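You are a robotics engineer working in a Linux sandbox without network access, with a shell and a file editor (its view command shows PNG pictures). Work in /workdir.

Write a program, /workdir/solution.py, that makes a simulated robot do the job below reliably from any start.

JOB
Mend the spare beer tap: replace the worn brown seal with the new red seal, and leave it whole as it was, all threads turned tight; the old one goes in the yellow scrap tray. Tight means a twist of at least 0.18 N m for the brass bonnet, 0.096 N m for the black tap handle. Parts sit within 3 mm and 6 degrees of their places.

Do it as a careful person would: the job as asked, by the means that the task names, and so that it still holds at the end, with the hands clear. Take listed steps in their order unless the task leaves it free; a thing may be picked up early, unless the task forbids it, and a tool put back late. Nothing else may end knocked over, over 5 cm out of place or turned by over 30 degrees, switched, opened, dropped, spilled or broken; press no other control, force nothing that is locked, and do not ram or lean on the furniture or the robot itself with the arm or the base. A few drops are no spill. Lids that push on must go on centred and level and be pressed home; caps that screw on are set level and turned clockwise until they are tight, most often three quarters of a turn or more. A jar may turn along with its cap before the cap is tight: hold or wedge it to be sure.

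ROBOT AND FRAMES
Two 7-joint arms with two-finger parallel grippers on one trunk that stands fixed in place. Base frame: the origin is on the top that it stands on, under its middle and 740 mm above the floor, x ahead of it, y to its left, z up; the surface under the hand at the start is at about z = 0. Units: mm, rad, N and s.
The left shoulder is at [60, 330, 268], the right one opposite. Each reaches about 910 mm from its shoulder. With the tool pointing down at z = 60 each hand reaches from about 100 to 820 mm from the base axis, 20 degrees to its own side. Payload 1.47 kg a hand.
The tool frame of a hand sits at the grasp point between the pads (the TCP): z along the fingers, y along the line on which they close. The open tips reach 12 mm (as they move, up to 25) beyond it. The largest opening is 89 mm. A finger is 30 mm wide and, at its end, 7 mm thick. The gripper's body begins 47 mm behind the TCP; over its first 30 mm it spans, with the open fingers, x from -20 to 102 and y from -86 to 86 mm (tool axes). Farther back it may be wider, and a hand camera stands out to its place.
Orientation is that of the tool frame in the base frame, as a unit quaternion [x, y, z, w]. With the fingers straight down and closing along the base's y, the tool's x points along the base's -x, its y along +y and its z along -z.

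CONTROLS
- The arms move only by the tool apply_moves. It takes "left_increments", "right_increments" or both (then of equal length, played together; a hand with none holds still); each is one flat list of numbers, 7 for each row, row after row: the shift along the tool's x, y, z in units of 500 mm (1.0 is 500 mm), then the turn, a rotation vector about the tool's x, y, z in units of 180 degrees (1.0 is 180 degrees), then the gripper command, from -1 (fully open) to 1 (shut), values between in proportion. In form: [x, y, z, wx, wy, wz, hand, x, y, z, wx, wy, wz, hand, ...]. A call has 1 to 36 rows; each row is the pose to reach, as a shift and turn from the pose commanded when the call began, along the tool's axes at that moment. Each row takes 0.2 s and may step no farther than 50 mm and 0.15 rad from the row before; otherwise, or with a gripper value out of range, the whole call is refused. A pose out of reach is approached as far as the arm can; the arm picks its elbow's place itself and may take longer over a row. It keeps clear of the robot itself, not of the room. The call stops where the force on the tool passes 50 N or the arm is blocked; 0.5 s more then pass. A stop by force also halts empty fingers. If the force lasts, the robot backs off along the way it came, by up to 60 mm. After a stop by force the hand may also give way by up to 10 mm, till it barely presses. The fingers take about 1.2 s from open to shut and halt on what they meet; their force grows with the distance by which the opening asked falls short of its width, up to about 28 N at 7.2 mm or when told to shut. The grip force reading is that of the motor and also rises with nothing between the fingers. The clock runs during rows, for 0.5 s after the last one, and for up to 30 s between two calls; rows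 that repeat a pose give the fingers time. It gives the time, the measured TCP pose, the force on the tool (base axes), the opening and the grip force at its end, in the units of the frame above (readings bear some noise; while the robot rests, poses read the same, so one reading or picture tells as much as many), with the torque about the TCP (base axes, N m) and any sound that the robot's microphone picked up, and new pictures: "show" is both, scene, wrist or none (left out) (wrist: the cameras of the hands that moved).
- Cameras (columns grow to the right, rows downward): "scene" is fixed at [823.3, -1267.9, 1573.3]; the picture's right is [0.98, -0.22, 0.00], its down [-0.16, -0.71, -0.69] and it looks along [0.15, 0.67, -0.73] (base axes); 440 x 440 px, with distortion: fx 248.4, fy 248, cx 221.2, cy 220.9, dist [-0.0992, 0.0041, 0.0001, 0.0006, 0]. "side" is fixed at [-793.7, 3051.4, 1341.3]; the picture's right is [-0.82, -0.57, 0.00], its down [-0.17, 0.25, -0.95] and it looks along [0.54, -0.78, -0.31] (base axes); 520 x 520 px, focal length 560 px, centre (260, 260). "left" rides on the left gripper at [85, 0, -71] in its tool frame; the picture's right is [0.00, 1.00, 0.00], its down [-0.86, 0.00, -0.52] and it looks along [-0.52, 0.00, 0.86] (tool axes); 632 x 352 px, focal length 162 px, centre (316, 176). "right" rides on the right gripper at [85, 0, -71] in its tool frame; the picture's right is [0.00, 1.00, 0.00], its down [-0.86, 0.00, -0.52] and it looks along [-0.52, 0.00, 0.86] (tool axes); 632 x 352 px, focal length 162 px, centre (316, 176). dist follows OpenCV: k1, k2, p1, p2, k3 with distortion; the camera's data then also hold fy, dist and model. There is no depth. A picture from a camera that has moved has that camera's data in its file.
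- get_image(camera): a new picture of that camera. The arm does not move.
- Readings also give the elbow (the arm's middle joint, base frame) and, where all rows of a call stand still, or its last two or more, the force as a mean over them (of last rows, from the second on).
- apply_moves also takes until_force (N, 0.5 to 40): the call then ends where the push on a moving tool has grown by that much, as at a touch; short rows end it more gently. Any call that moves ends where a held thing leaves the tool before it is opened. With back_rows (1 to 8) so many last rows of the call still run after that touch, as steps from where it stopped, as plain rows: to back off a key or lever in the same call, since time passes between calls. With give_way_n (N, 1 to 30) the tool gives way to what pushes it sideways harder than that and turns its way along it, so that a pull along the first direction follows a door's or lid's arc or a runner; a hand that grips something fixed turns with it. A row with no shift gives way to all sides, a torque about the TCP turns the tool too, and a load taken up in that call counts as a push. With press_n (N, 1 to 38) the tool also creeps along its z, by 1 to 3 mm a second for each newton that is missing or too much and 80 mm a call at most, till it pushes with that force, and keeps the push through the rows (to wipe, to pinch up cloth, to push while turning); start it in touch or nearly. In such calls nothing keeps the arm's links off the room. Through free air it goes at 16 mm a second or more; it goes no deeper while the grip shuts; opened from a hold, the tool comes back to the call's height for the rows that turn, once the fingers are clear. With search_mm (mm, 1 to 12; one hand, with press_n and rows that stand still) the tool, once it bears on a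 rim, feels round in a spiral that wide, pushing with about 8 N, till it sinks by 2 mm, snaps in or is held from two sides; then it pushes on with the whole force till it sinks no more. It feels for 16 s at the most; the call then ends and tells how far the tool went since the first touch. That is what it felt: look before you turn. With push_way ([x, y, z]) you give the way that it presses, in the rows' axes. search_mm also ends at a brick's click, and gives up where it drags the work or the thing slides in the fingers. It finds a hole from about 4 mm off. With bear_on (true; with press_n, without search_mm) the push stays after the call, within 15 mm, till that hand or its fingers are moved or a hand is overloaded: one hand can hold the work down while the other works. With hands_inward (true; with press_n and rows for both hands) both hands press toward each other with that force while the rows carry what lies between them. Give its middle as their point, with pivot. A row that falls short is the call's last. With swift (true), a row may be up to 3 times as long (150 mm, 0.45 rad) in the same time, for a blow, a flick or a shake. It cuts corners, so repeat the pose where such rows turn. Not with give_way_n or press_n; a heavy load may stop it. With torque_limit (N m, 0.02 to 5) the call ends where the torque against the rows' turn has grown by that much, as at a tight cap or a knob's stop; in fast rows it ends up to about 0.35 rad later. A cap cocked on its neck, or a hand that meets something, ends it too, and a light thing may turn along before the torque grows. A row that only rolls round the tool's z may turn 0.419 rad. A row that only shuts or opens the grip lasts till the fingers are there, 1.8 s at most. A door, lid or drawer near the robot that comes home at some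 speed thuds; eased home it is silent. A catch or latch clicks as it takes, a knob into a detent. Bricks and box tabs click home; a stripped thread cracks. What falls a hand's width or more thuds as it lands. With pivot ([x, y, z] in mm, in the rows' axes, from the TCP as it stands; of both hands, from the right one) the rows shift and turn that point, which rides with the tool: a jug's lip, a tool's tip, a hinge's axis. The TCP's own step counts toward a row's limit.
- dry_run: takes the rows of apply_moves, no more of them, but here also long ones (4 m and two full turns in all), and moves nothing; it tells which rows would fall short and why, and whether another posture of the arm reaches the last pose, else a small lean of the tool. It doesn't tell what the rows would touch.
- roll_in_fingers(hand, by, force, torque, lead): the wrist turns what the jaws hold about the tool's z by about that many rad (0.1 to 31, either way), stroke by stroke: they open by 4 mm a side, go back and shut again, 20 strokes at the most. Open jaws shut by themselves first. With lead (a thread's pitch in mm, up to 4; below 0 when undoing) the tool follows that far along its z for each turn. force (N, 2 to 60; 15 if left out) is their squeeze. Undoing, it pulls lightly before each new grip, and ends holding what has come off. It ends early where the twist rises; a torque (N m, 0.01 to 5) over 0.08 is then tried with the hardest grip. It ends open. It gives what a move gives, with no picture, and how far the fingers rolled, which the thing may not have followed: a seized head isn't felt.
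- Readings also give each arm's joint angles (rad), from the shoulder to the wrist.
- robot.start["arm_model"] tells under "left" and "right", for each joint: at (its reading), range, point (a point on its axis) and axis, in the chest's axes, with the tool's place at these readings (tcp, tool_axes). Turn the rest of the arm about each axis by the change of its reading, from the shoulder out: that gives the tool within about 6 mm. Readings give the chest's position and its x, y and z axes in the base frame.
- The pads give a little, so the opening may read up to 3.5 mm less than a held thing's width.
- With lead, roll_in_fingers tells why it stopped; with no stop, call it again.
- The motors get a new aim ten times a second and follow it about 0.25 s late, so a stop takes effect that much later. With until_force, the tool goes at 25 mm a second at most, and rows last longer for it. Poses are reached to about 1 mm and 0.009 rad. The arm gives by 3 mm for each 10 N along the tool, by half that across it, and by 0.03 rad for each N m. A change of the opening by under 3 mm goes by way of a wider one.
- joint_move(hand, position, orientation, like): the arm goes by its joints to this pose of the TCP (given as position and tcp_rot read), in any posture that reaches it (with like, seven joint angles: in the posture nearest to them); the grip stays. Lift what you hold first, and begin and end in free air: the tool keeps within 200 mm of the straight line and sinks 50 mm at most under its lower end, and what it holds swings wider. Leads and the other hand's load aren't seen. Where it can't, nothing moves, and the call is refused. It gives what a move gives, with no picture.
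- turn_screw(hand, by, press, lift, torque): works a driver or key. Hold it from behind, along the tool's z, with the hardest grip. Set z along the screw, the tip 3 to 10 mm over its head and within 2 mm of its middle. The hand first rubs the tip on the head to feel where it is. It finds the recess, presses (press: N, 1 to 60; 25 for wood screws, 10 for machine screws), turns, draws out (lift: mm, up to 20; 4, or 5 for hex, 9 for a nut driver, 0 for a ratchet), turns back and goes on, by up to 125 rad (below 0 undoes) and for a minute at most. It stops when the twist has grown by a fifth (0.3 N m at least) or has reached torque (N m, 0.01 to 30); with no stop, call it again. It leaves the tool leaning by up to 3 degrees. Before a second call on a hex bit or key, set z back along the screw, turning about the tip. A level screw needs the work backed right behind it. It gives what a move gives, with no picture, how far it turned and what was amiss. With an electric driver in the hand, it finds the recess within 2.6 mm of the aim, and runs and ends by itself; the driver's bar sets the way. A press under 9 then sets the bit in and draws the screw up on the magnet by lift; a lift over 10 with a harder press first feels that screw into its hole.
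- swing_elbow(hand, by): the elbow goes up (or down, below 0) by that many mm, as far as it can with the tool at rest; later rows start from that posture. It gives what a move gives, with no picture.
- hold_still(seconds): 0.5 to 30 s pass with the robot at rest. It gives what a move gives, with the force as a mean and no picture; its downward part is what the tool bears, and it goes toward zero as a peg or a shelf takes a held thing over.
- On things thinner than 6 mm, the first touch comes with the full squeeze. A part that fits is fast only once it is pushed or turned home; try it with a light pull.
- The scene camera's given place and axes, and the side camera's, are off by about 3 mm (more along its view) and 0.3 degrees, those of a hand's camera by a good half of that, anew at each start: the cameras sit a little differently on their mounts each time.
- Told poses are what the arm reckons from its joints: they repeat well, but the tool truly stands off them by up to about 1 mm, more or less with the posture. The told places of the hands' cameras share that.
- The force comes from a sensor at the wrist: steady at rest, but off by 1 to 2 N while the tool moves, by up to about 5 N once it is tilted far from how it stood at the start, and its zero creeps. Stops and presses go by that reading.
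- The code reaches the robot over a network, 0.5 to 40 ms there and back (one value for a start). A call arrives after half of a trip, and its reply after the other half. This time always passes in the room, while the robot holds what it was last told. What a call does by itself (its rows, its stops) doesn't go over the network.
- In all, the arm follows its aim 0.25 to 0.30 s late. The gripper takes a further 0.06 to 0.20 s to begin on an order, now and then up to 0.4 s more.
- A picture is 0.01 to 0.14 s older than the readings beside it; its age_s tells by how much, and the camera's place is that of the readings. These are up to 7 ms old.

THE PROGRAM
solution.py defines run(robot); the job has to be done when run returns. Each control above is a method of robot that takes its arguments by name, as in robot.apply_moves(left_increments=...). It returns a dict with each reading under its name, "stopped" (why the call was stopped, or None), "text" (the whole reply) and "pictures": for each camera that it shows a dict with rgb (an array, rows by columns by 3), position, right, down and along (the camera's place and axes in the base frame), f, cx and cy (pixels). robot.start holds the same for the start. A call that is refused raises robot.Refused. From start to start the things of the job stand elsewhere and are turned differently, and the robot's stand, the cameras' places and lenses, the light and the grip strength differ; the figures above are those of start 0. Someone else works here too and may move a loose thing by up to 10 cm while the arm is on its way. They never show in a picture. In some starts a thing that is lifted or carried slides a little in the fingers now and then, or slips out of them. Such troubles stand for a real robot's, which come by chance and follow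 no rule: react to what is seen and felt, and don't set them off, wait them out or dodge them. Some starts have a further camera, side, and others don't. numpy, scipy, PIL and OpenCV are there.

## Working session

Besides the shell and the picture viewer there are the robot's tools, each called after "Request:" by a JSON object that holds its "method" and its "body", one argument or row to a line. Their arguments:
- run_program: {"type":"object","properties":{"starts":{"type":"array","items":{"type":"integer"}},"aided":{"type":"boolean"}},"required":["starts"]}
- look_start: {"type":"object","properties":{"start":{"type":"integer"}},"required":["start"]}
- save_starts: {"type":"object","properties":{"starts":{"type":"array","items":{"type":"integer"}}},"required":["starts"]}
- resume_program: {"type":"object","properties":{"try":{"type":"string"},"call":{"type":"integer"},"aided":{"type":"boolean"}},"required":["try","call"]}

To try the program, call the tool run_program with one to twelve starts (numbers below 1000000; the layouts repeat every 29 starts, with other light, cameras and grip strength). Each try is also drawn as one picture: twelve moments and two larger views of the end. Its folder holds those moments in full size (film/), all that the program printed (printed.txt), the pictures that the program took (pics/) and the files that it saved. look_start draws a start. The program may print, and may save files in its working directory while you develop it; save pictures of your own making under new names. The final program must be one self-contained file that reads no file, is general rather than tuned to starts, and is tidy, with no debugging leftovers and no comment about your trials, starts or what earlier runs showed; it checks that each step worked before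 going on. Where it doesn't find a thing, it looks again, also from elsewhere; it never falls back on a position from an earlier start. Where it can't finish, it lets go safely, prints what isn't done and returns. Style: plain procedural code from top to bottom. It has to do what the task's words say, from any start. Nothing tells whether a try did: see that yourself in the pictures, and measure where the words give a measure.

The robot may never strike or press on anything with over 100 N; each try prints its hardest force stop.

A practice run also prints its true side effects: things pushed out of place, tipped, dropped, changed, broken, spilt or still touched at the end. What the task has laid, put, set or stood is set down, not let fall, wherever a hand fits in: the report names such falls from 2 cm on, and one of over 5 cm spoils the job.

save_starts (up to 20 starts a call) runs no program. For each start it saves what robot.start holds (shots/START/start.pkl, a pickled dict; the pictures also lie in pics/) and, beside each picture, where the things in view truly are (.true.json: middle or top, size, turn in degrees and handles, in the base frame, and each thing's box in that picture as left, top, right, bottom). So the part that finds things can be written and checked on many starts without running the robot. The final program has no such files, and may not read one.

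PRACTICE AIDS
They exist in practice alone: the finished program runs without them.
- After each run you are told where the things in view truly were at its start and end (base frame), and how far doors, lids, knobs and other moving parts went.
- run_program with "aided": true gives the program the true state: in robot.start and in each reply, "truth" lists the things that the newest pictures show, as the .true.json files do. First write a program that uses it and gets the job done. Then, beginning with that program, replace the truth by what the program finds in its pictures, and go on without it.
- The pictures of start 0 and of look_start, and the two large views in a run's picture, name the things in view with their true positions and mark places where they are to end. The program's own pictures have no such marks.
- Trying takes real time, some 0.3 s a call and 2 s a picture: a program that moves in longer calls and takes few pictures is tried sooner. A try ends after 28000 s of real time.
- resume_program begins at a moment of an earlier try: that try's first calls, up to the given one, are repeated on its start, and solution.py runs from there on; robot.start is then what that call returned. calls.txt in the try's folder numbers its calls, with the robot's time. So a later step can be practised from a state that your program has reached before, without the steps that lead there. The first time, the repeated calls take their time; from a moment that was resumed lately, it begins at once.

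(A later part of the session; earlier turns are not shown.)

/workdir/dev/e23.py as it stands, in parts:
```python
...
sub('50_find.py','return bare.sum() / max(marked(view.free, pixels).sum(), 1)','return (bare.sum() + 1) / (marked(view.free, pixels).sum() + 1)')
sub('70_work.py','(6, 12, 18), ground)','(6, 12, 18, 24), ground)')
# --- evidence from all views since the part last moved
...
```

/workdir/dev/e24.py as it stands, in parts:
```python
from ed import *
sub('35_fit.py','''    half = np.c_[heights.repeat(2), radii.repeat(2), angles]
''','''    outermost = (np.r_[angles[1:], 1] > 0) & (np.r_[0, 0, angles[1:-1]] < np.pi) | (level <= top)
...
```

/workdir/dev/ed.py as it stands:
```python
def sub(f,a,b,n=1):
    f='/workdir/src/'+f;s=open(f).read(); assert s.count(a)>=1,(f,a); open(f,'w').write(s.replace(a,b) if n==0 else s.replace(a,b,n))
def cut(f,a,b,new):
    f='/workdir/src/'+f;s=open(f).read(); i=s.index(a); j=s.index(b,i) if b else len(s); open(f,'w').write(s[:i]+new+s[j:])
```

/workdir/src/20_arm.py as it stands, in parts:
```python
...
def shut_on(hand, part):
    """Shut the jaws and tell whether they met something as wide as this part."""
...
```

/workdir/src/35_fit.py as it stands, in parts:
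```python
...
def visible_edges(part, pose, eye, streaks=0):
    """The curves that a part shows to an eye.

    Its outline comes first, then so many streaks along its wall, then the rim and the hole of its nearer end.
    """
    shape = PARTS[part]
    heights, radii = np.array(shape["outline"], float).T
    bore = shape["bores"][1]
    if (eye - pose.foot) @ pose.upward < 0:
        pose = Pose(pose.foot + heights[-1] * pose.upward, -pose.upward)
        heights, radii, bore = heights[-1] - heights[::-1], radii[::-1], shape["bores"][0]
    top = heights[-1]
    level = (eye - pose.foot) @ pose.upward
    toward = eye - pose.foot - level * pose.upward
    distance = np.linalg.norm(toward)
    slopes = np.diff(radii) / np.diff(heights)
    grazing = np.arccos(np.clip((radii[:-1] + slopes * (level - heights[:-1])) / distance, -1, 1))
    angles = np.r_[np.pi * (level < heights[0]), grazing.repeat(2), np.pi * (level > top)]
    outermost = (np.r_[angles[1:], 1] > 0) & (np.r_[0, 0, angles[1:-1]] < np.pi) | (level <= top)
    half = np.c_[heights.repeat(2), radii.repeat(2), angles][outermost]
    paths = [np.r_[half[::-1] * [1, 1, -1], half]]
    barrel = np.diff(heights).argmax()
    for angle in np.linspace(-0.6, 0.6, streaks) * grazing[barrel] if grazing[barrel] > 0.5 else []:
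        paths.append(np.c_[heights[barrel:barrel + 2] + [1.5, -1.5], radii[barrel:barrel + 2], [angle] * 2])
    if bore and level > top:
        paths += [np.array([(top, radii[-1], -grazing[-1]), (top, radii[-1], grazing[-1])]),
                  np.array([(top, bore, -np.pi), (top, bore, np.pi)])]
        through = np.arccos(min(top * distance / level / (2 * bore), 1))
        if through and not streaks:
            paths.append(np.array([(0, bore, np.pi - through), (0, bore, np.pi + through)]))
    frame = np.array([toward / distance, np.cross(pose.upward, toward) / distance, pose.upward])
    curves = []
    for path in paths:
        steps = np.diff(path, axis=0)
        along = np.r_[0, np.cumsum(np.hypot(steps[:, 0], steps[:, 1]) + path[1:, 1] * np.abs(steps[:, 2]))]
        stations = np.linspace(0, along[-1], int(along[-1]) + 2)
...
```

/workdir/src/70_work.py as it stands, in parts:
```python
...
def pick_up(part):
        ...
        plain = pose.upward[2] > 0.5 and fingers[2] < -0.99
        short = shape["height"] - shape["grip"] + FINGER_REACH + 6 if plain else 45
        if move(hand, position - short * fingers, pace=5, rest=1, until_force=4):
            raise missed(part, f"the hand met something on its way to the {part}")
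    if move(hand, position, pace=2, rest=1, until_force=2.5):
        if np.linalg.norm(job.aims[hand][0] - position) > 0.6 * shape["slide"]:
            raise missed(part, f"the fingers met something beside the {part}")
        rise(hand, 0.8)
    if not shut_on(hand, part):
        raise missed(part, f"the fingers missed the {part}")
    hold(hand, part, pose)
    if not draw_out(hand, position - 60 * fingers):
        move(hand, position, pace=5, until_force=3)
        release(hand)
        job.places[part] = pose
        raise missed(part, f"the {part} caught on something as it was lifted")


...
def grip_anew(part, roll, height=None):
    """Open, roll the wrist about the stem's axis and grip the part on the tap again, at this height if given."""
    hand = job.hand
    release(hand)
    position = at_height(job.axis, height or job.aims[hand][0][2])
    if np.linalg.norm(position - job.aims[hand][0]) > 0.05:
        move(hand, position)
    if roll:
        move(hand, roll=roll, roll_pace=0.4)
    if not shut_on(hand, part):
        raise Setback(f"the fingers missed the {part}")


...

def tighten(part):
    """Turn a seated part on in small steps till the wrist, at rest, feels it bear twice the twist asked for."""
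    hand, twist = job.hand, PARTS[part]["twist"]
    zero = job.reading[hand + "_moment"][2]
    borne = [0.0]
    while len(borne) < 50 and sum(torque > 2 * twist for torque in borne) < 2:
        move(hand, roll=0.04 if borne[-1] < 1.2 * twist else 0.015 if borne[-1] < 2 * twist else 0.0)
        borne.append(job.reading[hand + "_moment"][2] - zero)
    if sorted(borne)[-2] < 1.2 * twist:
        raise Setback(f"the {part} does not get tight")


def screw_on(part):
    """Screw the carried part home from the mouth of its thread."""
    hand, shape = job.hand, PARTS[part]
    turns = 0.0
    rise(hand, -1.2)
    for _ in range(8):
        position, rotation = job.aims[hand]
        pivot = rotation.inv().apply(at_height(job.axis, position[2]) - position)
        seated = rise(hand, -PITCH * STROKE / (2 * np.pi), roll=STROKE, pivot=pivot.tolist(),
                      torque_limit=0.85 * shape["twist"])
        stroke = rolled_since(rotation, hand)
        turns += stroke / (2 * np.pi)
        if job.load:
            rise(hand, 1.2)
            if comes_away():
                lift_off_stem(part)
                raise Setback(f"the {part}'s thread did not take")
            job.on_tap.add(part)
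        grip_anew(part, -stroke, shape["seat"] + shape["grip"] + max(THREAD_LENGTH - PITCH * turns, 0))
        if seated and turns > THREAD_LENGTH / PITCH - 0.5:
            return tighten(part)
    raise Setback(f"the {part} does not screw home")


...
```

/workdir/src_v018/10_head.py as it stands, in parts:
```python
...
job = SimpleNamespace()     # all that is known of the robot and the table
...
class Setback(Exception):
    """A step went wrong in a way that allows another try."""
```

```bash
cd /workdir; awk '/^449 /,/^555 /' runs/019_start49/trace.txt | grep -v "look_round\|DRY" | cut -c1-175 | head -60; grep -E "SPOT bonnet|#####" runs/019_start49/trace.txt | sed 's/array//g' | cut -c1-120 | head -30
```

```text
449 782.5 l bonnet:travel/swing_to/joint_move [329.6, -10.4, 290.2] e 0.1 128.4 F [0.3, -0.4, -0.4] Mz 0.0 op 0.0 22.6 stopped (left hand): the held thing left the tool; the c
450 784.0 l bonnet:travel/swing_to/joint_move [329.6, -10.2, 290.2] e 0.1 128.6 F [0.3, -0.1, -0.5] Mz 0.0 op 0.0 22.6  
##### Trying again: the bonnet slipped out of the fingers.
451 785.1 l None:free_hands/release/set_jaws [329.6, -10.2, 290.1] e 0.1 128.6 F [0.2, -0.1, -0.6] Mz 0.0 op 12.8 0.2  
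452 786.5 l bonnet:regain_from_stem/lower_round/set_jaws [329.6, -10.2, 290.1] e 0.1 128.6 F [0.2, -0.1, -0.5] Mz -0.01 op 46.0 0.1  
453 787.3 l bonnet:travel/swing_to/joint_move [329.6, -10.2, 290.1] e 0.1 128.6 F [0.1, -0.2, -0.5] Mz -0.01 op 46.0 0.0  
454 788.4 l bonnet:regain_from_stem/lower_round/go_over_tap [329.8, -9.9, 290.0] e 0.2 -179.8 F [0.0, -0.3, -0.3] Mz -0.01 op 46.0 0.0  
455 790.0 l bonnet:regain_from_stem/lower_round/go_over_tap [329.4, -9.8, 199.8] e 0.1 180.0 F [0.2, -0.1, -0.2] Mz 0.01 op 46.0 0.1  
456 793.1 l bonnet:regain_from_stem/lower_round [329.6, -9.3, 153.0] e 0.1 180.0 F [0.2, -0.3, -0.4] Mz 0.01 op 46.0 0.0  
457 794.7 l bonnet:regain_from_stem/shut_on/set_jaws [329.5, -9.7, 152.9] e 0.2 180.0 F [0.0, -0.3, -0.2] Mz 0.0 op 10.1 27.9  
458 795.9 l bonnet:regain_from_stem/release/set_jaws [329.5, -9.7, 152.9] e 0.2 180.0 F [0.1, -0.1, -0.5] Mz 0.01 op 23.5 0.0  
459 797.4 l bonnet:regain_from_stem/lower_round/withdraw [329.3, -9.3, 289.9] e 0.2 180.0 F [0.5, 0.1, -0.8] Mz 0.0 op 23.5 0.1  
460 798.8 l bonnet:regain_from_stem/lower_round/set_jaws [329.4, -9.5, 290.2] e 0.2 -180.0 F [0.0, -0.4, -0.5] Mz 0.0 op 45.6 0.2  
461 800.5 l bonnet:travel/swing_to/joint_move [329.6, -9.5, 290.0] e 0.2 128.4 F [0.1, 0.0, -0.7] Mz 0.0 op 45.6 0.1  
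462 801.7 l bonnet:regain_from_stem/lower_round/go_over_tap [329.2, -9.9, 289.6] e 0.2 -179.8 F [0.4, 0.2, -0.4] Mz 0.0 op 45.6 0.1  
463 803.4 l bonnet:regain_from_stem/lower_round/go_over_tap [330.1, -9.4, 182.2] e 0.2 179.9 F [0.2, 0.0, -0.4] Mz 0.01 op 45.6 0.0  
464 806.6 l bonnet:regain_from_stem/lower_round [329.7, -9.7, 135.7] e 0.2 179.9 F [0.1, -0.1, -0.2] Mz 0.0 op 45.6 0.1  
465 808.0 l bonnet:regain_from_stem/shut_on/set_jaws [329.6, -9.6, 135.5] e 0.2 179.9 F [0.0, -0.2, 0.0] Mz 0.0 op 22.1 28.3  
466 809.1 l bonnet:regain_from_stem/release/set_jaws [329.6, -9.6, 135.4] e 0.2 179.9 F [0.0, -0.2, 0.0] Mz 0.01 op 34.9 0.1  
   SPOT bonnet None true ([286.0, 126.0, 14.0], 0)
467 810.9 l bonnet:travel/swing_to/withdraw [329.4, -9.8, 290.3] e 0.2 179.9 F [0.2, -0.2, -0.3] Mz 0.01 op 34.9 0.0  
468 815.2 l bonnet:travel/swing_to/joint_move [329.3, -10.2, 310.5] e -0.0 -3.3 F [0.2, -0.4, -0.6] Mz 0.0 op 34.9 0.1  
470 817.7 l bonnet:travel/swing_to/joint_move [329.2, -10.2, 310.1] e -0.2 82.5 F [0.2, -0.3, -0.5] Mz 0.0 op 34.9 0.1  
472 820.3 l bonnet:travel/swing_to/joint_move [329.3, -10.5, 309.9] e 0.2 174.2 F [0.3, -0.1, -0.6] Mz 0.0 op 34.9 0.0  
474 822.8 l bonnet:travel/swing_to/joint_move [329.6, -10.3, 310.1] e 0.3 -100.0 F [0.2, -0.2, -0.5] Mz 0.0 op 34.9 0.0  
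   SPOT bonnet (array([309.08,  66.11,  13.5 ]), array([0., 0., 1.])) true ([310.0, 65.0, 14.0], 0)
476 825.9 l bonnet:pick_up/come_near/set_jaws [329.6, -10.4, 310.0] e 0.3 -100.0 F [0.3, -0.2, -0.6] Mz 0.01 op 45.6 0.1  
477 827.0 l bonnet:travel/swing_to/joint_move [308.6, 66.6, 289.5] e -0.1 -75.0 F [0.2, 0.3, -0.6] Mz 0.0 op 45.6 0.0  
479 828.6 l bonnet:pick_up/come_near/approach [308.7, 66.0, 149.4] e 0.2 -75.0 F [0.0, -0.4, -0.4] Mz 0.0 op 45.6 0.0  
480 830.4 l bonnet:pick_up/come_near/approach [308.9, 66.1, 119.4] e 0.1 -75.0 F [0.3, -0.4, -0.4] Mz 0.01 op 45.6 0.1  
481 832.3 l bonnet:pick_up/come_near/approach [309.3, 65.9, 90.1] e 0.1 -75.0 F [0.3, -0.1, -0.4] Mz 0.0 op 45.6 0.1  
482 PIC l bonnet:pick_up/look true [310.0, 65.0, 14.0] yaw -33.0 tilt 0 in tool [-1.2  0.5 76.1]
   SPOT bonnet (array([308.54,  65.5 ,  13.5 ]), array([0., 0., 1.])) true ([310.0, 65.0, 14.0], 0)
483 836.0 l bonnet:pick_up [308.8, 65.8, 57.6] e 0.1 -75.0 F [0.1, -0.1, -0.4] Mz 0.0 op 45.6 0.2  
484 PIC l bonnet:pick_up/look true [310.0, 65.0, 14.0] yaw -33.0 tilt 0 in tool [-1.2  1.  43.6]
   SPOT bonnet (array([308.84,  65.77,  13.5 ]), array([0., 0., 1.])) true ([310.0, 65.0, 14.0], 0)
485 838.6 l bonnet:pick_up [308.8, 65.7, 57.7] e 0.1 -75.0 F [0.0, -0.1, -0.3] Mz 0.01 op 45.6 0.0  
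486 842.4 l bonnet:pick_up [308.8, 65.7, 30.2] e 0.1 -75.0 F [0.2, -0.1, -0.7] Mz 0.01 op 45.6 0.0  
487 843.8 l bonnet:pick_up/shut_on/set_jaws [308.8, 65.7, 30.2] e 0.1 -75.0 F [0.2, -0.3, -0.5] Mz 0.0 op 32.8 27.8  
488 847.5 l bonnet:pick_up/draw_out [308.5, 66.0, 89.8] e 0.1 -75.0 F [0.1, -0.3, -1.3] Mz -0.01 op 32.8 27.3  
489 848.5 l bonnet:travel/swing_to/withdraw [308.9, 66.4, 120.6] e 0.1 -75.0 F [0.1, -0.2, -1.4] Mz 0.0 op 32.8 28.2  
490 850.2 l bonnet:travel/swing_to/withdraw [308.5, 66.2, 289.9] e 0.1 -75.0 F [0.2, -0.2, -1.3] Mz 0.0 op 32.8 27.8  
491 853.9 l bonnet:travel/swing_to/joint_move [329.6, -9.7, 289.9] e -0.3 128.3 F [0.0, -0.4, -1.4] Mz 0.01 op 32.8 27.7  
492 856.3 l bonnet:put_on/go_over_tap [329.4, -10.1, 290.0] e 0.0 -89.2 F [0.3, -0.1, -1.5] Mz 0.0 op 32.8 27.6  
493 857.8 l bonnet:put_on/go_over_tap [329.2, -9.7, 205.5] e 0.0 -89.4 F [0.3, -0.1, -1.3] Mz 0.0 op 32.8 28.4  
494 859.6 l bonnet:put_on [329.5, -9.9, 184.0] e 0.0 -89.4 F [0.2, -0.3, -1.0] Mz 0.0 op 32.8 27.4  
495 860.3 l bonnet:put_on/lower_onto_stem/feel_slide [344.3, -9.6, 184.7] e 0.0 -89.4 F [0.1, -0.2, -1.0] Mz -0.01 op 32.8 27.4  
496 862.6 l bonnet:lower_onto_stem/feel_slide/lower_load [344.5, -9.6, 177.0] e 0.0 -89.4 F [0.1, -0.2, -0.1] Mz 0.0 op 32.8 28.0 TOUCH 
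497 863.4 l bonnet:put_on/lower_onto_stem/feel_slide [344.4, -9.6, 178.7] e 0.0 -89.4 F [0.0, -0.2, -1.1] Mz 0.0 op 32.8 28.2  
498 864.2 l bonnet:put_on/lower_onto_stem [329.7, -9.4, 180.9] e 0.0 -89.4 F [-0.1, -0.1, -1.2] Mz 0.0 op 32.3 28.2  
499 870.5 l bonnet:put_on/lower_onto_stem/lower_load [329.6, -9.0, 139.4] e 0.0 -89.4 F [0.1, 0.2, -0.3] Mz 0.0 op 32.3 28.1 TOUCH 
500 871.3 l bonnet:put_on/lower_onto_stem/lower_load [329.7, -9.4, 139.8] e 0.0 -89.4 F [0.1, 2.3, -1.5] Mz 0.01 op 32.3 28.0  
501 872.6 l bonnet:put_on/lower_onto_stem/lower_load [329.7, -9.4, 139.4] e 0.0 -89.4 F [0.2, 0.5, -0.3] Mz 0.01 op 32.3 27.7 TOUCH 
502 873.4 l bonnet:put_on/lower_onto_stem [329.6, -8.8, 141.3] e -0.2 -89.4 F [0.3, -0.9, -1.4] Mz 0.0 op 32.3 27.9  
503 874.7 l bonnet:put_on/lower_onto_stem/lower_load [330.0, -9.1, 139.4] e 0.0 -89.4 F [0.3, -0.5, -0.2] Mz 0.01 op 32.3 27.2 TOUCH 
504 875.4 l bonnet:put_on/lower_onto_stem/lower_load [329.6, -8.6, 141.3] e 0.0 -89.4 F [0.1, -0.1, -1.1] Mz 0.0 op 32.3 28.8  
505 876.8 l bonnet:put_on/lower_onto_stem/lower_load [330.3, -9.0, 139.5] e 0.0 -89.4 F [0.1, -0.4, 0.3] Mz 0.0 op 32.3 27.5 TOUCH 
506 877.5 l bonnet:put_on/lower_onto_stem [330.2, -9.4, 140.7] e 0.1 -89.4 F [-1.9, 0.6, -0.8] Mz 0.0 op 32.3 27.5  
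507 878.9 l bonnet:put_on/lower_onto_stem/lower_load [330.0, -9.1, 139.4] e 0.0 -89.4 F [-0.7, 0.3, -0.6] Mz 0.0 op 32.3 27.8 TOUCH 
508 879.6 l bonnet:put_on/lower_onto_stem/lower_load [330.3, -9.5, 140.3] e 0.2 -89.4 F [-2.8, 1.5, -1.3] Mz 0.0 op 32.3 27.7  
   SPOT bonnet (([249.64, 110.91,  13.5 ]), ([0., 0., 1.])) true ([250.0, 110.0, 14.0], 0)
##### Trying again: the new seal does not lie as it was last seen.
##### Trying again: the new seal needs a better grip for the tap.
   SPOT bonnet (([249.76, 110.6 ,  13.5 ]), ([0., 0., 1.])) true ([250.0, 110.0, 14.0], 0)
   SPOT bonnet (([249.71, 110.76,  13.5 ]), ([0., 0., 1.])) true ([250.0, 110.0, 14.0], 0)
##### Trying again: the bonnet slipped out of the fingers.
   SPOT bonnet None true ([250.0, 110.0, 14.0], 0)
   SPOT bonnet (([269.  , 177.17,  14.  ]), ([ 0.,  0., -1.])) true ([270.0, 176.0, 14.0], 180)
   SPOT bonnet (([270.77, 175.62,  14.  ]), ([ 0.,  0., -1.])) true ([270.0, 176.0, 14.0], 180)
   SPOT bonnet (([268.03, 177.99,  13.5 ]), ([0., 0., 1.])) true ([270.0, 176.0, 14.0], 180)
##### Trying again: the bonnet does not lie as it was last seen.
   SPOT bonnet (([268.98, 176.89,  14.  ]), ([ 0.,  0., -1.])) true ([270.0, 176.0, 14.0], 180)
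##### Trying again: the bonnet does not lie as it was last seen.
   SPOT bonnet (([268.24, 177.78,  14.  ]), ([ 0.,  0., -1.])) true ([270.0, 176.0, 14.0], 180)
   SPOT bonnet (([269.36, 176.68,  14.  ]), ([ 0.,  0., -1.])) true ([270.0, 176.0, 14.0], 180)
##### Trying again: the bonnet needs a better grip for the tap.
   SPOT bonnet (([284.15, 129.65,  16.5 ]), ([0.97, 0.26, 0.  ])) true ([285.0, 128.0, 17.0], 90)
##### Trying again: the bonnet does not stand upright yet.
   SPOT bonnet (([282.63, 129.56,  16.5 ]), ([0.97, 0.26, 0.  ])) true ([285.0, 128.0, 17.0], 90)
   SPOT bonnet (([282.73, 128.67,  16.5 ]), ([0.97, 0.26, 0.  ])) true ([285.0, 128.0, 17.0], 90)
##### Trying again: the bonnet slipped out of the fingers.
   SPOT bonnet None true ([285.0, 128.0, 17.0], 90)
   SPOT bonnet (([329.68, 125.05,  14.  ]), ([ 0.,  0., -1.])) true ([327.0, 126.0, 14.0], 180)
   SPOT bonnet (([325.88, 127.08,  14.  ]), ([ 0.,  0., -1.])) true ([327.0, 126.0, 14.0], 180)
   SPOT bonnet (([324.33, 127.19,  14.  ]), ([ 0.,  0., -1.])) true ([327.0, 126.0, 14.0], 180)
##### Trying again: the bonnet needs a better grip for the tap.
   SPOT bonnet (([283.98, 124.67,  16.5 ]), ([0.71, 0.71, 0.  ])) true ([285.0, 124.0, 16.0], 90)
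##### Trying again: the bonnet does not stand upright yet.
   SPOT bonnet (([283.65, 124.36,  16.5 ]), ([0.71, 0.71, 0.  ])) true ([285.0, 124.0, 16.0], 90)
   SPOT bonnet (([284.33, 124.04,  16.5 ]), ([0.71, 0.71, 0.  ])) true ([285.0, 124.0, 16.0], 90)
```

```bash
cd /workdir; awk '/^509 /,/^556 /' runs/019_start49/trace.txt | sed 's/bonnet:put_on\/lower_onto_stem//' | cut -c1-130; tail -3 runs/019_start49/trace.txt; for s in 31 32 35 41 42 43 44 45 47 48 51; do echo -n "$s: "; grep "bonnet:.*lower_load" runs/019_start$s/trace.txt | grep TOUCH | grep -o "[0-9.]*\] e" | tr -d '\n]e'; echo; done; grep "feel_axis\|grip_anew/shut_on" runs/019_start49/trace.txt | head -40 | cut -c1-150
```

```text
509 880.8 l /lower_load [330.2, -9.1, 139.4] e 0.0 -89.3 F [-1.1, 0.4, -0.3] Mz 0.0 op 32.3 27.7 TOUCH 
510 881.5 l  [329.8, -9.6, 140.0] e 0.3 -89.2 F [-0.9, 3.0, -1.4] Mz -0.01 op 32.3 27.9  
511 882.7 l /lower_load [329.9, -9.4, 139.4] e 0.2 -89.2 F [-1.0, 2.9, 0.3] Mz 0.0 op 32.3 28.0 TOUCH 
512 883.5 l /lower_load [329.5, -9.7, 140.6] e 0.2 -89.2 F [-0.6, 2.4, -1.7] Mz 0.0 op 32.3 28.0  
513 884.7 l /lower_load [329.9, -9.8, 139.4] e 0.4 -89.2 F [-0.9, 3.4, 0.5] Mz 0.0 op 32.3 28.1 TOUCH 
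514 885.4 l  [329.3, -9.7, 141.4] e 0.2 -89.2 F [1.9, 0.9, -0.8] Mz 0.01 op 32.3 27.8  
515 886.8 l /lower_load [329.2, -9.4, 139.4] e 0.2 -89.2 F [0.6, 0.7, 0.0] Mz 0.0 op 32.3 27.6 TOUCH 
516 887.6 l /lower_load [329.1, -9.3, 140.8] e 0.3 -89.1 F [3.0, 1.3, -1.4] Mz 0.01 op 32.3 28.4  
517 888.8 l /lower_load [329.1, -9.4, 139.5] e 0.2 -89.2 F [0.7, 0.3, -0.3] Mz 0.0 op 32.3 27.5 TOUCH 
518 889.6 l  [329.2, -8.2, 141.8] e 0.2 -89.4 F [0.5, -2.4, -0.5] Mz -0.01 op 32.3 28.2  
519 890.9 l /lower_load [329.3, -8.3, 139.8] e 0.2 -89.2 F [0.4, -1.4, 0.0] Mz 0.01 op 32.3 27.9 TOUCH 
520 891.7 l /lower_load [329.5, -8.3, 141.3] e 0.2 -89.4 F [0.9, -3.8, -1.8] Mz 0.01 op 32.3 28.1  
521 893.0 l /lower_load [329.6, -8.2, 139.9] e 0.2 -89.2 F [0.3, -1.4, 0.1] Mz 0.01 op 32.3 27.4 TOUCH 
522 893.8 l  [330.1, -8.7, 140.9] e 0.2 -89.4 F [-2.4, -1.5, -1.5] Mz -0.01 op 32.3 27.4  
523 894.9 l /lower_load [330.1, -8.6, 139.8] e 0.2 -89.4 F [-2.6, -0.4, 0.6] Mz 0.0 op 32.3 27.9 TOUCH 
524 895.7 l /lower_load [329.9, -8.2, 141.1] e 0.1 -89.4 F [-2.0, -2.7, -1.6] Mz 0.0 op 32.3 27.6  
525 896.8 l /lower_load [330.2, -8.6, 139.8] e 0.2 -89.4 F [-2.9, -0.3, 0.6] Mz 0.0 op 32.3 28.0 TOUCH 
526 897.6 l  [330.3, -8.7, 140.0] e 0.4 -89.4 F [-4.0, 0.8, -1.6] Mz -0.01 op 32.3 28.1  
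527 898.7 l /lower_load [330.4, -8.8, 139.9] e 0.5 -89.4 F [-3.2, 0.2, 0.7] Mz 0.0 op 32.3 27.6 TOUCH 
528 899.4 l /lower_load [330.3, -8.7, 139.9] e 0.3 -89.4 F [-4.1, 1.1, -1.6] Mz 0.0 op 32.3 28.3  
529 900.4 l /lower_load [330.2, -8.6, 139.9] e 0.2 -89.4 F [-3.3, 0.0, 0.8] Mz 0.0 op 32.3 27.5 TOUCH 
530 901.2 l  [330.3, -8.9, 139.9] e 0.6 -89.4 F [-3.0, 4.1, -1.1] Mz -0.01 op 32.3 27.6  
531 902.2 l /lower_load [330.2, -8.8, 139.8] e 0.5 -89.2 F [-3.8, 2.5, 1.2] Mz -0.01 op 32.3 28.2 TOUCH 
532 903.0 l /lower_load [330.1, -9.0, 139.8] e 0.7 -89.0 F [-3.3, 4.9, -0.7] Mz 0.0 op 32.3 27.8  
533 904.0 l /lower_load [330.2, -8.9, 139.8] e 0.6 -89.0 F [-3.8, 2.9, 1.9] Mz 0.0 op 32.3 28.2 TOUCH 
534 904.8 l  [330.0, -9.0, 139.9] e 0.5 -88.9 F [-1.6, 4.7, -1.0] Mz 0.0 op 32.3 27.8  
535 905.9 l /lower_load [330.0, -8.9, 139.8] e 0.5 -88.8 F [-0.5, 0.4, -0.1] Mz -0.01 op 32.3 28.3 TOUCH 
536 906.6 l /lower_load [329.9, -8.8, 141.7] e 0.6 -88.8 F [0.1, -0.4, -1.1] Mz -0.01 op 32.3 28.0  
537 907.8 l /lower_load [330.1, -8.9, 139.7] e 0.5 -88.8 F [-0.2, -0.1, 0.1] Mz 0.0 op 32.3 27.9 TOUCH 
538 908.6 l  [328.7, -8.6, 142.1] e 0.3 -88.8 F [2.2, -2.1, -1.0] Mz 0.01 op 32.3 27.9  
539 909.7 l /lower_load [329.1, -8.9, 141.6] e 0.3 -88.8 F [2.4, -0.5, -1.0] Mz 0.0 op 32.3 28.3 TOUCH 
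540 910.5 l /lower_load [328.7, -8.9, 142.2] e 0.5 -88.8 F [2.6, -0.9, -1.8] Mz 0.0 op 32.3 28.2  
541 912.0 l /lower_load [329.1, -9.0, 140.0] e 0.5 -88.8 F [1.2, -0.4, 0.0] Mz 0.0 op 32.3 27.7 TOUCH 
542 912.7 l /lower_load [328.7, -8.6, 141.9] e 0.5 -88.8 F [2.1, -0.6, -1.3] Mz 0.0 op 32.3 28.1  
543 913.8 l /lower_load [329.0, -9.0, 140.8] e 0.5 -88.8 F [1.4, -0.5, -1.4] Mz 0.0 op 32.3 27.1 TOUCH 
544 914.5 l  [328.7, -8.4, 143.3] e 0.3 -88.9 F [5.3, -4.7, -3.1] Mz 0.01 op 32.3 28.1  
545 916.0 l /lower_load [329.0, -8.3, 142.5] e 0.1 -88.9 F [3.8, -3.3, -2.2] Mz 0.01 op 32.3 28.0 TOUCH 
546 916.7 l /lower_load [328.9, -8.4, 143.1] e 0.4 -88.9 F [4.1, -5.3, -3.7] Mz 0.0 op 32.3 27.8  
547 918.0 l /lower_load [328.8, -8.5, 143.2] e 0.1 -88.9 F [3.8, -3.4, -2.1] Mz 0.0 op 32.3 28.3 TOUCH 
548 918.7 l  [329.0, -8.1, 145.4] e -0.0 -88.9 F [4.6, -7.2, -3.9] Mz -0.01 op 32.3 27.6  
549 919.8 l /lower_load [329.0, -8.2, 145.3] e -0.1 -89.0 F [1.1, -0.9, -1.3] Mz 0.0 op 32.3 27.8 TOUCH 
550 920.6 l /lower_load [328.7, -8.3, 146.8] e -0.1 -89.0 F [0.3, -0.6, -1.3] Mz 0.0 op 32.3 27.6  
551 922.6 l /lower_load [329.3, -8.8, 140.0] e -0.1 -88.9 F [0.5, -0.6, 0.3] Mz 0.01 op 32.3 27.3 TOUCH 
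552 923.4 l /lower_load [329.3, -8.8, 140.0] e -0.2 -88.9 F [4.4, -4.9, -5.7] Mz 0.0 op 32.3 27.8  
553 924.2 l /lower_load [329.2, -8.0, 141.8] e -0.1 -88.9 F [1.6, -1.1, -1.4] Mz 0.0 op 32.3 27.6 TOUCH 
554 927.1 l bonnet:lower_onto_stem/lift_off_stem/draw_out [328.7, -8.2, 189.4] e -0.1 -88.9 F [0.3, -0.4, -1.1] Mz 0.0 op 32.3 27.
##### Trying again: the bonnet does not go down the stem.
555 928.9 l bonnet:travel/swing_to/withdraw [328.0, -7.5, 290.0] e -0.0 -88.9 F [-0.1, -0.1, -0.9] Mz 0.0 op 32.3 27.8  
556 931.3 l bonnet:travel/swing_to/joint_move [289.5, 130.6, 290.1] e 0.0 -165.1 F [0.1, -0.2, 0.0] Mz 0.0 op 15.1 1.5  ['heard: t
639 1081.2 l None:stand_aside/swing_to/joint_move [161.0, 749.3, 400.6] e 0.1 -103.6 F [0.2, 0.1, -0.2] Mz 0.01 op 12.8 0.0  
shifts {'right': array([ 0.55, -0.08, -2.22]), 'left': array([-0.54,  0.1 , -0.86])} axis [329.7   -9.71]
cpu 52
31: 30.2 181.3 181.2 139.7 139.6 
32: 30.0 177.3 135.3 
35: 30.2 177.1 135.5 
41: 29.9 178.2 177.9 136.4 
42: 30.7 176.7 135.1 
43: 30.5 177.3 135.3 
44: 29.9 179.0 178.9 144.6 137.4 137.4 
45: 30.2 176.9 138.2 138.3 138.2 138.0 
47: 30.5 177.3 135.9 
48: 30.2 177.1 135.4 
51: 30.4 177.3 135.6 
10 15.1 l handle:feel_axis/lower_round/set_jaws [330.5, -10.0, 309.8] e 0.0 -100.0 F [0.1, -0.3, -0.2] Mz 0.01 op 39.9 0.1  
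12 19.4 l handle:feel_axis/lower_round/go_over_tap [330.0, -9.1, 284.2] e -0.3 128.7 F [-0.1, -0.2, 0.1] Mz 0.0 op 39.9 0.0  
13 23.5 l handle:feel_axis/lower_round [330.3, -9.0, 215.9] e -0.3 128.7 F [0.2, -0.2, 0.0] Mz 0.01 op 39.9 0.0  
14 24.9 l handle:grip_anew/shut_on/set_jaws [329.7, -9.7, 216.1] e -0.2 128.7 F [-2.1, -1.8, 0.6] Mz 0.0 op 26.9 27.8  
16 26.8 l handle:feel_axis/grip_anew [329.1, -9.2, 215.8] e -0.2 128.7 F [0.0, -0.4, -0.1] Mz 0.0 op 40.3 0.1  
17 28.1 l handle:feel_axis/grip_anew [329.5, -9.2, 215.8] e -0.0 38.2 F [-0.1, -0.1, -0.1] Mz 0.01 op 40.3 0.1  
18 29.5 l handle:grip_anew/shut_on/set_jaws [329.6, -9.7, 216.0] e -0.1 38.6 F [1.1, -1.9, -0.2] Mz 0.0 op 26.9 27.8  
20 31.4 l handle:feel_axis/grip_anew [329.6, -9.7, 216.0] e -0.1 38.6 F [0.1, 0.0, -0.1] Mz 0.01 op 40.3 0.1  
21 33.5 l handle:feel_axis/grip_anew [329.8, -9.9, 215.6] e -0.2 -141.1 F [0.0, -0.3, 0.0] Mz 0.0 op 40.3 0.1  
22 34.9 l handle:grip_anew/shut_on/set_jaws [329.7, -9.8, 215.6] e -0.2 -141.6 F [-0.5, 0.4, 0.3] Mz 0.02 op 26.9 27.8  
24 36.8 l handle:feel_axis/grip_anew [329.7, -9.8, 215.6] e -0.2 -141.6 F [0.0, -0.1, -0.2] Mz 0.0 op 40.3 0.1  
25 38.2 l handle:feel_axis/grip_anew [329.3, -10.0, 215.5] e 0.1 128.2 F [0.2, -0.2, 0.1] Mz 0.0 op 40.3 0.0  
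26 39.5 l handle:grip_anew/shut_on/set_jaws [329.7, -9.7, 216.4] e 0.0 128.6 F [0.9, -0.2, 2.0] Mz -0.02 op 26.9 27.8  
34 51.8 l handle:grip_anew/shut_on/set_jaws [329.9, -9.8, 215.7] e 0.0 -14.3 F [0.2, -0.7, 0.3] Mz -0.01 op 26.9 28.1  
40 66.9 l handle:grip_anew/shut_on/set_jaws [329.5, -9.7, 217.4] e 0.1 -13.9 F [0.2, -0.4, 0.0] Mz -0.02 op 26.5 28.4  
46 82.2 l handle:grip_anew/shut_on/set_jaws [329.7, -9.6, 218.7] e -0.0 -14.1 F [-0.1, -1.4, -0.1] Mz 0.0 op 26.5 28.1  
52 97.3 l handle:grip_anew/shut_on/set_jaws [329.8, -9.6, 219.5] e -0.0 -14.0 F [-0.1, -1.2, -0.1] Mz 0.02 op 26.9 28.0  
107 187.8 l bonnet:grip_anew/shut_on/set_jaws [329.3, -9.5, 130.7] e -0.2 -14.1 F [0.3, 0.6, 0.0] Mz 0.09 op 32.3 27.9  
113 202.7 l bonnet:grip_anew/shut_on/set_jaws [329.5, -9.6, 131.7] e 0.1 -14.1 F [0.0, -0.7, -0.1] Mz -0.03 op 33.6 28.3  
119 217.8 l bonnet:grip_anew/shut_on/set_jaws [329.7, -10.0, 133.1] e 0.1 -14.1 F [0.2, 0.5, 0.1] Mz 0.0 op 32.3 27.9  
125 233.0 l bonnet:grip_anew/shut_on/set_jaws [329.7, -9.8, 134.3] e -0.0 -14.3 F [0.4, 0.0, 0.3] Mz -0.01 op 33.6 28.2  
148 276.8 l washer:grip_anew/shut_on/set_jaws [329.7, -9.7, 142.4] e 0.0 -180.0 F [0.2, -0.1, -0.1] Mz 0.0 op 22.5 27.9  
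169 309.7 l worn seal:grip_anew/shut_on/set_jaws [329.6, -9.8, 134.4] e -0.2 179.8 F [0.6, -0.2, 0.0] Mz 0.0 op 22.5 28.1  
```

```bash
cd /workdir/dev; cat > e25.py <<'E'
from ed import *
sub('35_fit.py','    bore = shape["bores"][1]\n','    far_bore, bore = shape["bores"]\n')
sub('35_fit.py','heights, radii, bore = heights[-1] - heights[::-1], radii[::-1], shape["bores"][0]','heights, radii, bore, far_bore = heights[-1] - heights[::-1], radii[::-1], far_bore, bore')
cut('35_fit.py','        through = np.arccos(','    frame = ','''        offset = top * distance / level
        hidden = np.arccos(np.clip((bore ** 2 - far_bore ** 2 - offset ** 2) / (2 * far_bore * offset), -1, 1))
        if far_bore <= bore and hidden < np.pi:
            paths.append(np.array([(0, far_bore, hidden), (0, far_bore, 2 * np.pi - hidden)]))
''')
sub('35_fit.py','then the rim and the hole of its nearer end.','then the rim of its nearer end and its holes.')
# zero of the twist with open fingers
sub('70_work.py','''    """Open, roll the wrist about the stem's axis and grip the part on the tap again, at this height if given."""''','''    """Open, roll the wrist about the stem's axis and grip the part on the tap again, at this height if given.

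    Returns the twist that the wrist read while the fingers were open.
    """''')
sub('70_work.py','''    if not shut_on(hand, part):
        raise Setback(f"the fingers missed the {part}")
''','''    zero = job.reading[hand + "_moment"][2]
    if not shut_on(hand, part):
        raise Setback(f"the fingers missed the {part}")
    return zero
''')
sub('70_work.py','def tighten(part):','def tighten(part, zero):')
sub('70_work.py','''    zero = job.reading[hand + "_moment"][2]
    borne''','    borne')
sub('70_work.py','len(borne) < 50','len(borne) < 70')
sub('70_work.py','else 0.015 if','else 0.01 if')
sub('70_work.py','        grip_anew(part, -stroke,','        zero = grip_anew(part, -stroke,')
sub('70_work.py','return tighten(part)','return tighten(part, zero)')
E
python3 e25.py; export OMP_NUM_THREADS=1; time (python3 t28.py 0 & python3 t28.py 1; wait) | grep -v "ok .s \[\]"; cd ..; for s in 32 41 48; do grep -B5 -m1 "bonnet:put_on/screw_on/tighten" runs/019_start$s/trace.txt | cut -c1-150; done; grep -A14 "bonnet:.*feel_slide " runs/019_start45/trace.txt | cut -c1-150 | head -19
```

```text
0:143 [0. 0. 1.] ok 3s [(158, 'bad!13', 'bad!13')]
0:226 [ 0.9  0.5 -0. ] ok 3s [(268, 'ok!4', 'ok!4')]
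5:141 [0. 0. 1.] ok 3s [(183, 'bad!13', 'ok')]
5:267 [0. 0. 1.] sign 3s [(291, 'sign', 'sign')]
7:142 [0. 0. 1.] sign 3s []
28:210 [ 0.9 -0.5 -0. ] - 0s []
Counter({('near', 'ok'): 71, ('far', 'ok'): 13, ('near', 'bad!13'): 2, ('far', 'sign'): 1, ('near', 'sign'): 1, ('far', '-'): 1})
25:160 [-0. -0. -1.] ok 3s [(178, 'ok!3', 'ok!3')]
28:264 [ 0.9  0.5 -0. ] - 0s []
Counter({('near', 'ok'): 82, ('far', 'ok'): 13, ('near', 'ok!4'): 1, ('far', 'sign'): 1, ('near', 'ok!3'): 1, ('far', '-'): 1})
277 511.6 l bonnet:grip_anew/shut_on/set_jaws [329.9, 39.7, 132.2] e -0.3 -84.2 F [-1.0, 0.3, -0.3] Mz 0.03 op 33.1 23.7  
278 518.2 l bonnet:put_on/screw_on [329.4, 39.3, 130.9] e -0.1 40.6 F [-0.5, 0.7, -0.4] Mz -0.15 op 32.4 24.4 TORQUE 
279 519.6 l bonnet:grip_anew/release/set_jaws [329.4, 39.3, 130.9] e -0.1 40.9 F [0.1, 0.3, -0.4] Mz 0.0 op 46.0 0.1  
280 522.3 l bonnet:put_on/screw_on/grip_anew [329.9, 39.0, 130.4] e 0.1 -83.4 F [-0.2, 0.4, -0.6] Mz 0.0 op 46.0 0.1  
281 523.6 l bonnet:grip_anew/shut_on/set_jaws [330.1, 39.2, 131.2] e 0.2 -83.5 F [2.1, 0.3, -0.6] Mz -0.08 op 32.8 24.4  
282 524.4 l bonnet:put_on/screw_on/tighten [330.1, 39.2, 131.2] e 0.1 -85.5 F [3.0, -0.3, -0.5] Mz 0.15 op 32.8 23.8  
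322 586.9 r bonnet:grip_anew/shut_on/set_jaws [329.9, -409.9, 131.7] e 0.1 -53.6 F [-0.8, 0.5, 1.1] Mz -0.04 op 32.4 28.1  
323 593.3 r bonnet:put_on/screw_on [330.2, -410.1, 130.8] e 0.0 76.8 F [-2.2, 1.9, 2.7] Mz -0.16 op 32.4 27.6 TORQUE 
324 594.5 r bonnet:grip_anew/release/set_jaws [330.2, -410.1, 130.7] e 0.0 76.9 F [0.3, 0.4, 0.3] Mz -0.02 op 46.0 0.1  
325 597.3 r bonnet:put_on/screw_on/grip_anew [330.4, -409.8, 130.6] e -0.1 -53.1 F [0.2, 0.6, 0.3] Mz -0.03 op 46.0 0.1  
326 598.6 r bonnet:grip_anew/shut_on/set_jaws [330.1, -410.0, 130.6] e -0.1 -53.2 F [-1.1, -0.6, 1.0] Mz 0.01 op 33.1 27.9  
327 599.4 r bonnet:put_on/screw_on/tighten [330.1, -410.0, 130.6] e -0.1 -55.0 F [1.8, 0.8, 0.0] Mz 0.19 op 33.1 28.0  
276 516.2 r bonnet:grip_anew/shut_on/set_jaws [280.0, -10.4, 131.4] e -0.0 18.2 F [0.5, -0.6, 0.4] Mz -0.01 op 33.5 27.8  
277 522.7 r bonnet:put_on/screw_on [280.4, -10.4, 130.3] e -0.1 149.4 F [0.2, 0.0, -0.1] Mz -0.13 op 33.2 27.6 TORQUE 
278 523.9 r bonnet:grip_anew/release/set_jaws [280.4, -10.3, 130.2] e -0.1 149.4 F [0.0, 0.4, -0.1] Mz 0.0 op 46.4 0.1  
279 526.4 r bonnet:put_on/screw_on/grip_anew [280.5, -10.0, 130.0] e 0.0 18.8 F [0.0, 0.1, 0.2] Mz 0.0 op 46.4 0.1  
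280 527.8 r bonnet:grip_anew/shut_on/set_jaws [280.6, -10.0, 130.0] e 0.0 18.5 F [0.3, -0.2, 0.2] Mz -0.15 op 33.5 28.5  
281 528.5 r bonnet:put_on/screw_on/tighten [280.6, -10.1, 130.0] e -0.1 16.2 F [2.4, -0.1, -0.2] Mz 0.11 op 33.2 28.2  
251 448.6 l bonnet:put_on/lower_onto_stem/feel_slide [344.7, 92.6, 184.7] e -0.2 -79.1 F [-0.2, 0.5, -1.1] Mz -0.02 op 32.8 28.1  
252 450.9 l bonnet:lower_onto_stem/feel_slide/lower_load [344.3, 92.5, 176.9] e -0.2 -79.2 F [-0.4, 0.5, -0.1] Mz -0.02 op 32.8 28.3 TOUCH 
253 451.7 l bonnet:put_on/lower_onto_stem/feel_slide [344.2, 92.9, 178.8] e -0.2 -79.2 F [-0.1, 0.2, -1.3] Mz -0.02 op 32.8 27.6  
254 452.4 l bonnet:put_on/lower_onto_stem [330.2, 90.2, 180.6] e -0.2 -79.2 F [-0.3, 0.0, -1.2] Mz -0.02 op 32.8 27.8  
255 459.0 l bonnet:put_on/lower_onto_stem/lower_load [330.2, 90.1, 138.2] e 0.0 -79.2 F [-0.3, 0.3, -0.3] Mz -0.01 op 32.5 27.6 TOUCH 
256 459.9 l bonnet:put_on/lower_onto_stem/lower_load [330.1, 90.2, 140.2] e -0.2 -79.2 F [-0.3, 0.3, -1.4] Mz -0.02 op 32.5 27.8  
257 461.2 l bonnet:put_on/lower_onto_stem/lower_load [330.4, 90.0, 138.3] e -0.2 -79.2 F [-0.6, 0.2, -0.4] Mz -0.02 op 32.5 28.1 TOUCH 
258 462.0 l bonnet:put_on/lower_onto_stem [330.2, 90.6, 140.1] e -0.2 -79.2 F [-0.2, -1.8, -1.4] Mz -0.02 op 32.5 27.6  
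259 463.3 l bonnet:put_on/lower_onto_stem/lower_load [330.2, 90.7, 138.2] e -0.2 -79.2 F [-0.4, -0.7, -0.3] Mz -0.01 op 32.5 28.8 TOUCH 
260 464.1 l bonnet:put_on/lower_onto_stem/lower_load [329.9, 90.6, 139.3] e -0.3 -79.1 F [0.4, -2.9, -1.8] Mz -0.01 op 32.5 28.4  
261 465.4 l bonnet:put_on/lower_onto_stem/lower_load [330.1, 90.6, 138.0] e -0.1 -79.3 F [-0.3, -0.7, -0.3] Mz -0.02 op 32.5 27.9 TOUCH 
262 466.1 l bonnet:put_on/screw_on [330.1, 90.7, 138.0] e -0.2 -79.3 F [-0.5, -2.3, 1.4] Mz -0.02 op 32.5 28.1  
263 473.7 l bonnet:put_on/screw_on [329.8, 89.9, 137.0] e -0.1 -4.0 F [2.3, 0.3, 1.9] Mz 0.0 op 32.5 27.3  
264 474.4 l bonnet:put_on/screw_on [329.8, 90.0, 137.0] e -0.1 -4.0 F [3.3, -0.7, -0.4] Mz 0.0 op 32.5 27.6  
265 475.6 l bonnet:put_on/screw_on/comes_away [329.8, 90.0, 137.1] e -0.1 -4.0 F [6.1, -3.4, -7.3] Mz 0.01 op 32.5 28.1  
266 476.4 l bonnet:put_on/screw_on/comes_away [329.8, 90.0, 137.0] e -0.1 -4.0 F [3.3, -0.6, -0.2] Mz 0.0 op 32.5 28.1  
267 477.3 l bonnet:grip_anew/release/set_jaws [328.6, 89.8, 136.8] e -0.0 -4.1 F [-0.3, 0.1, -0.4] Mz -0.02 op 46.0 0.1  
real	1m56.838s
user	3m18.409s
sys	0m0.641s
```

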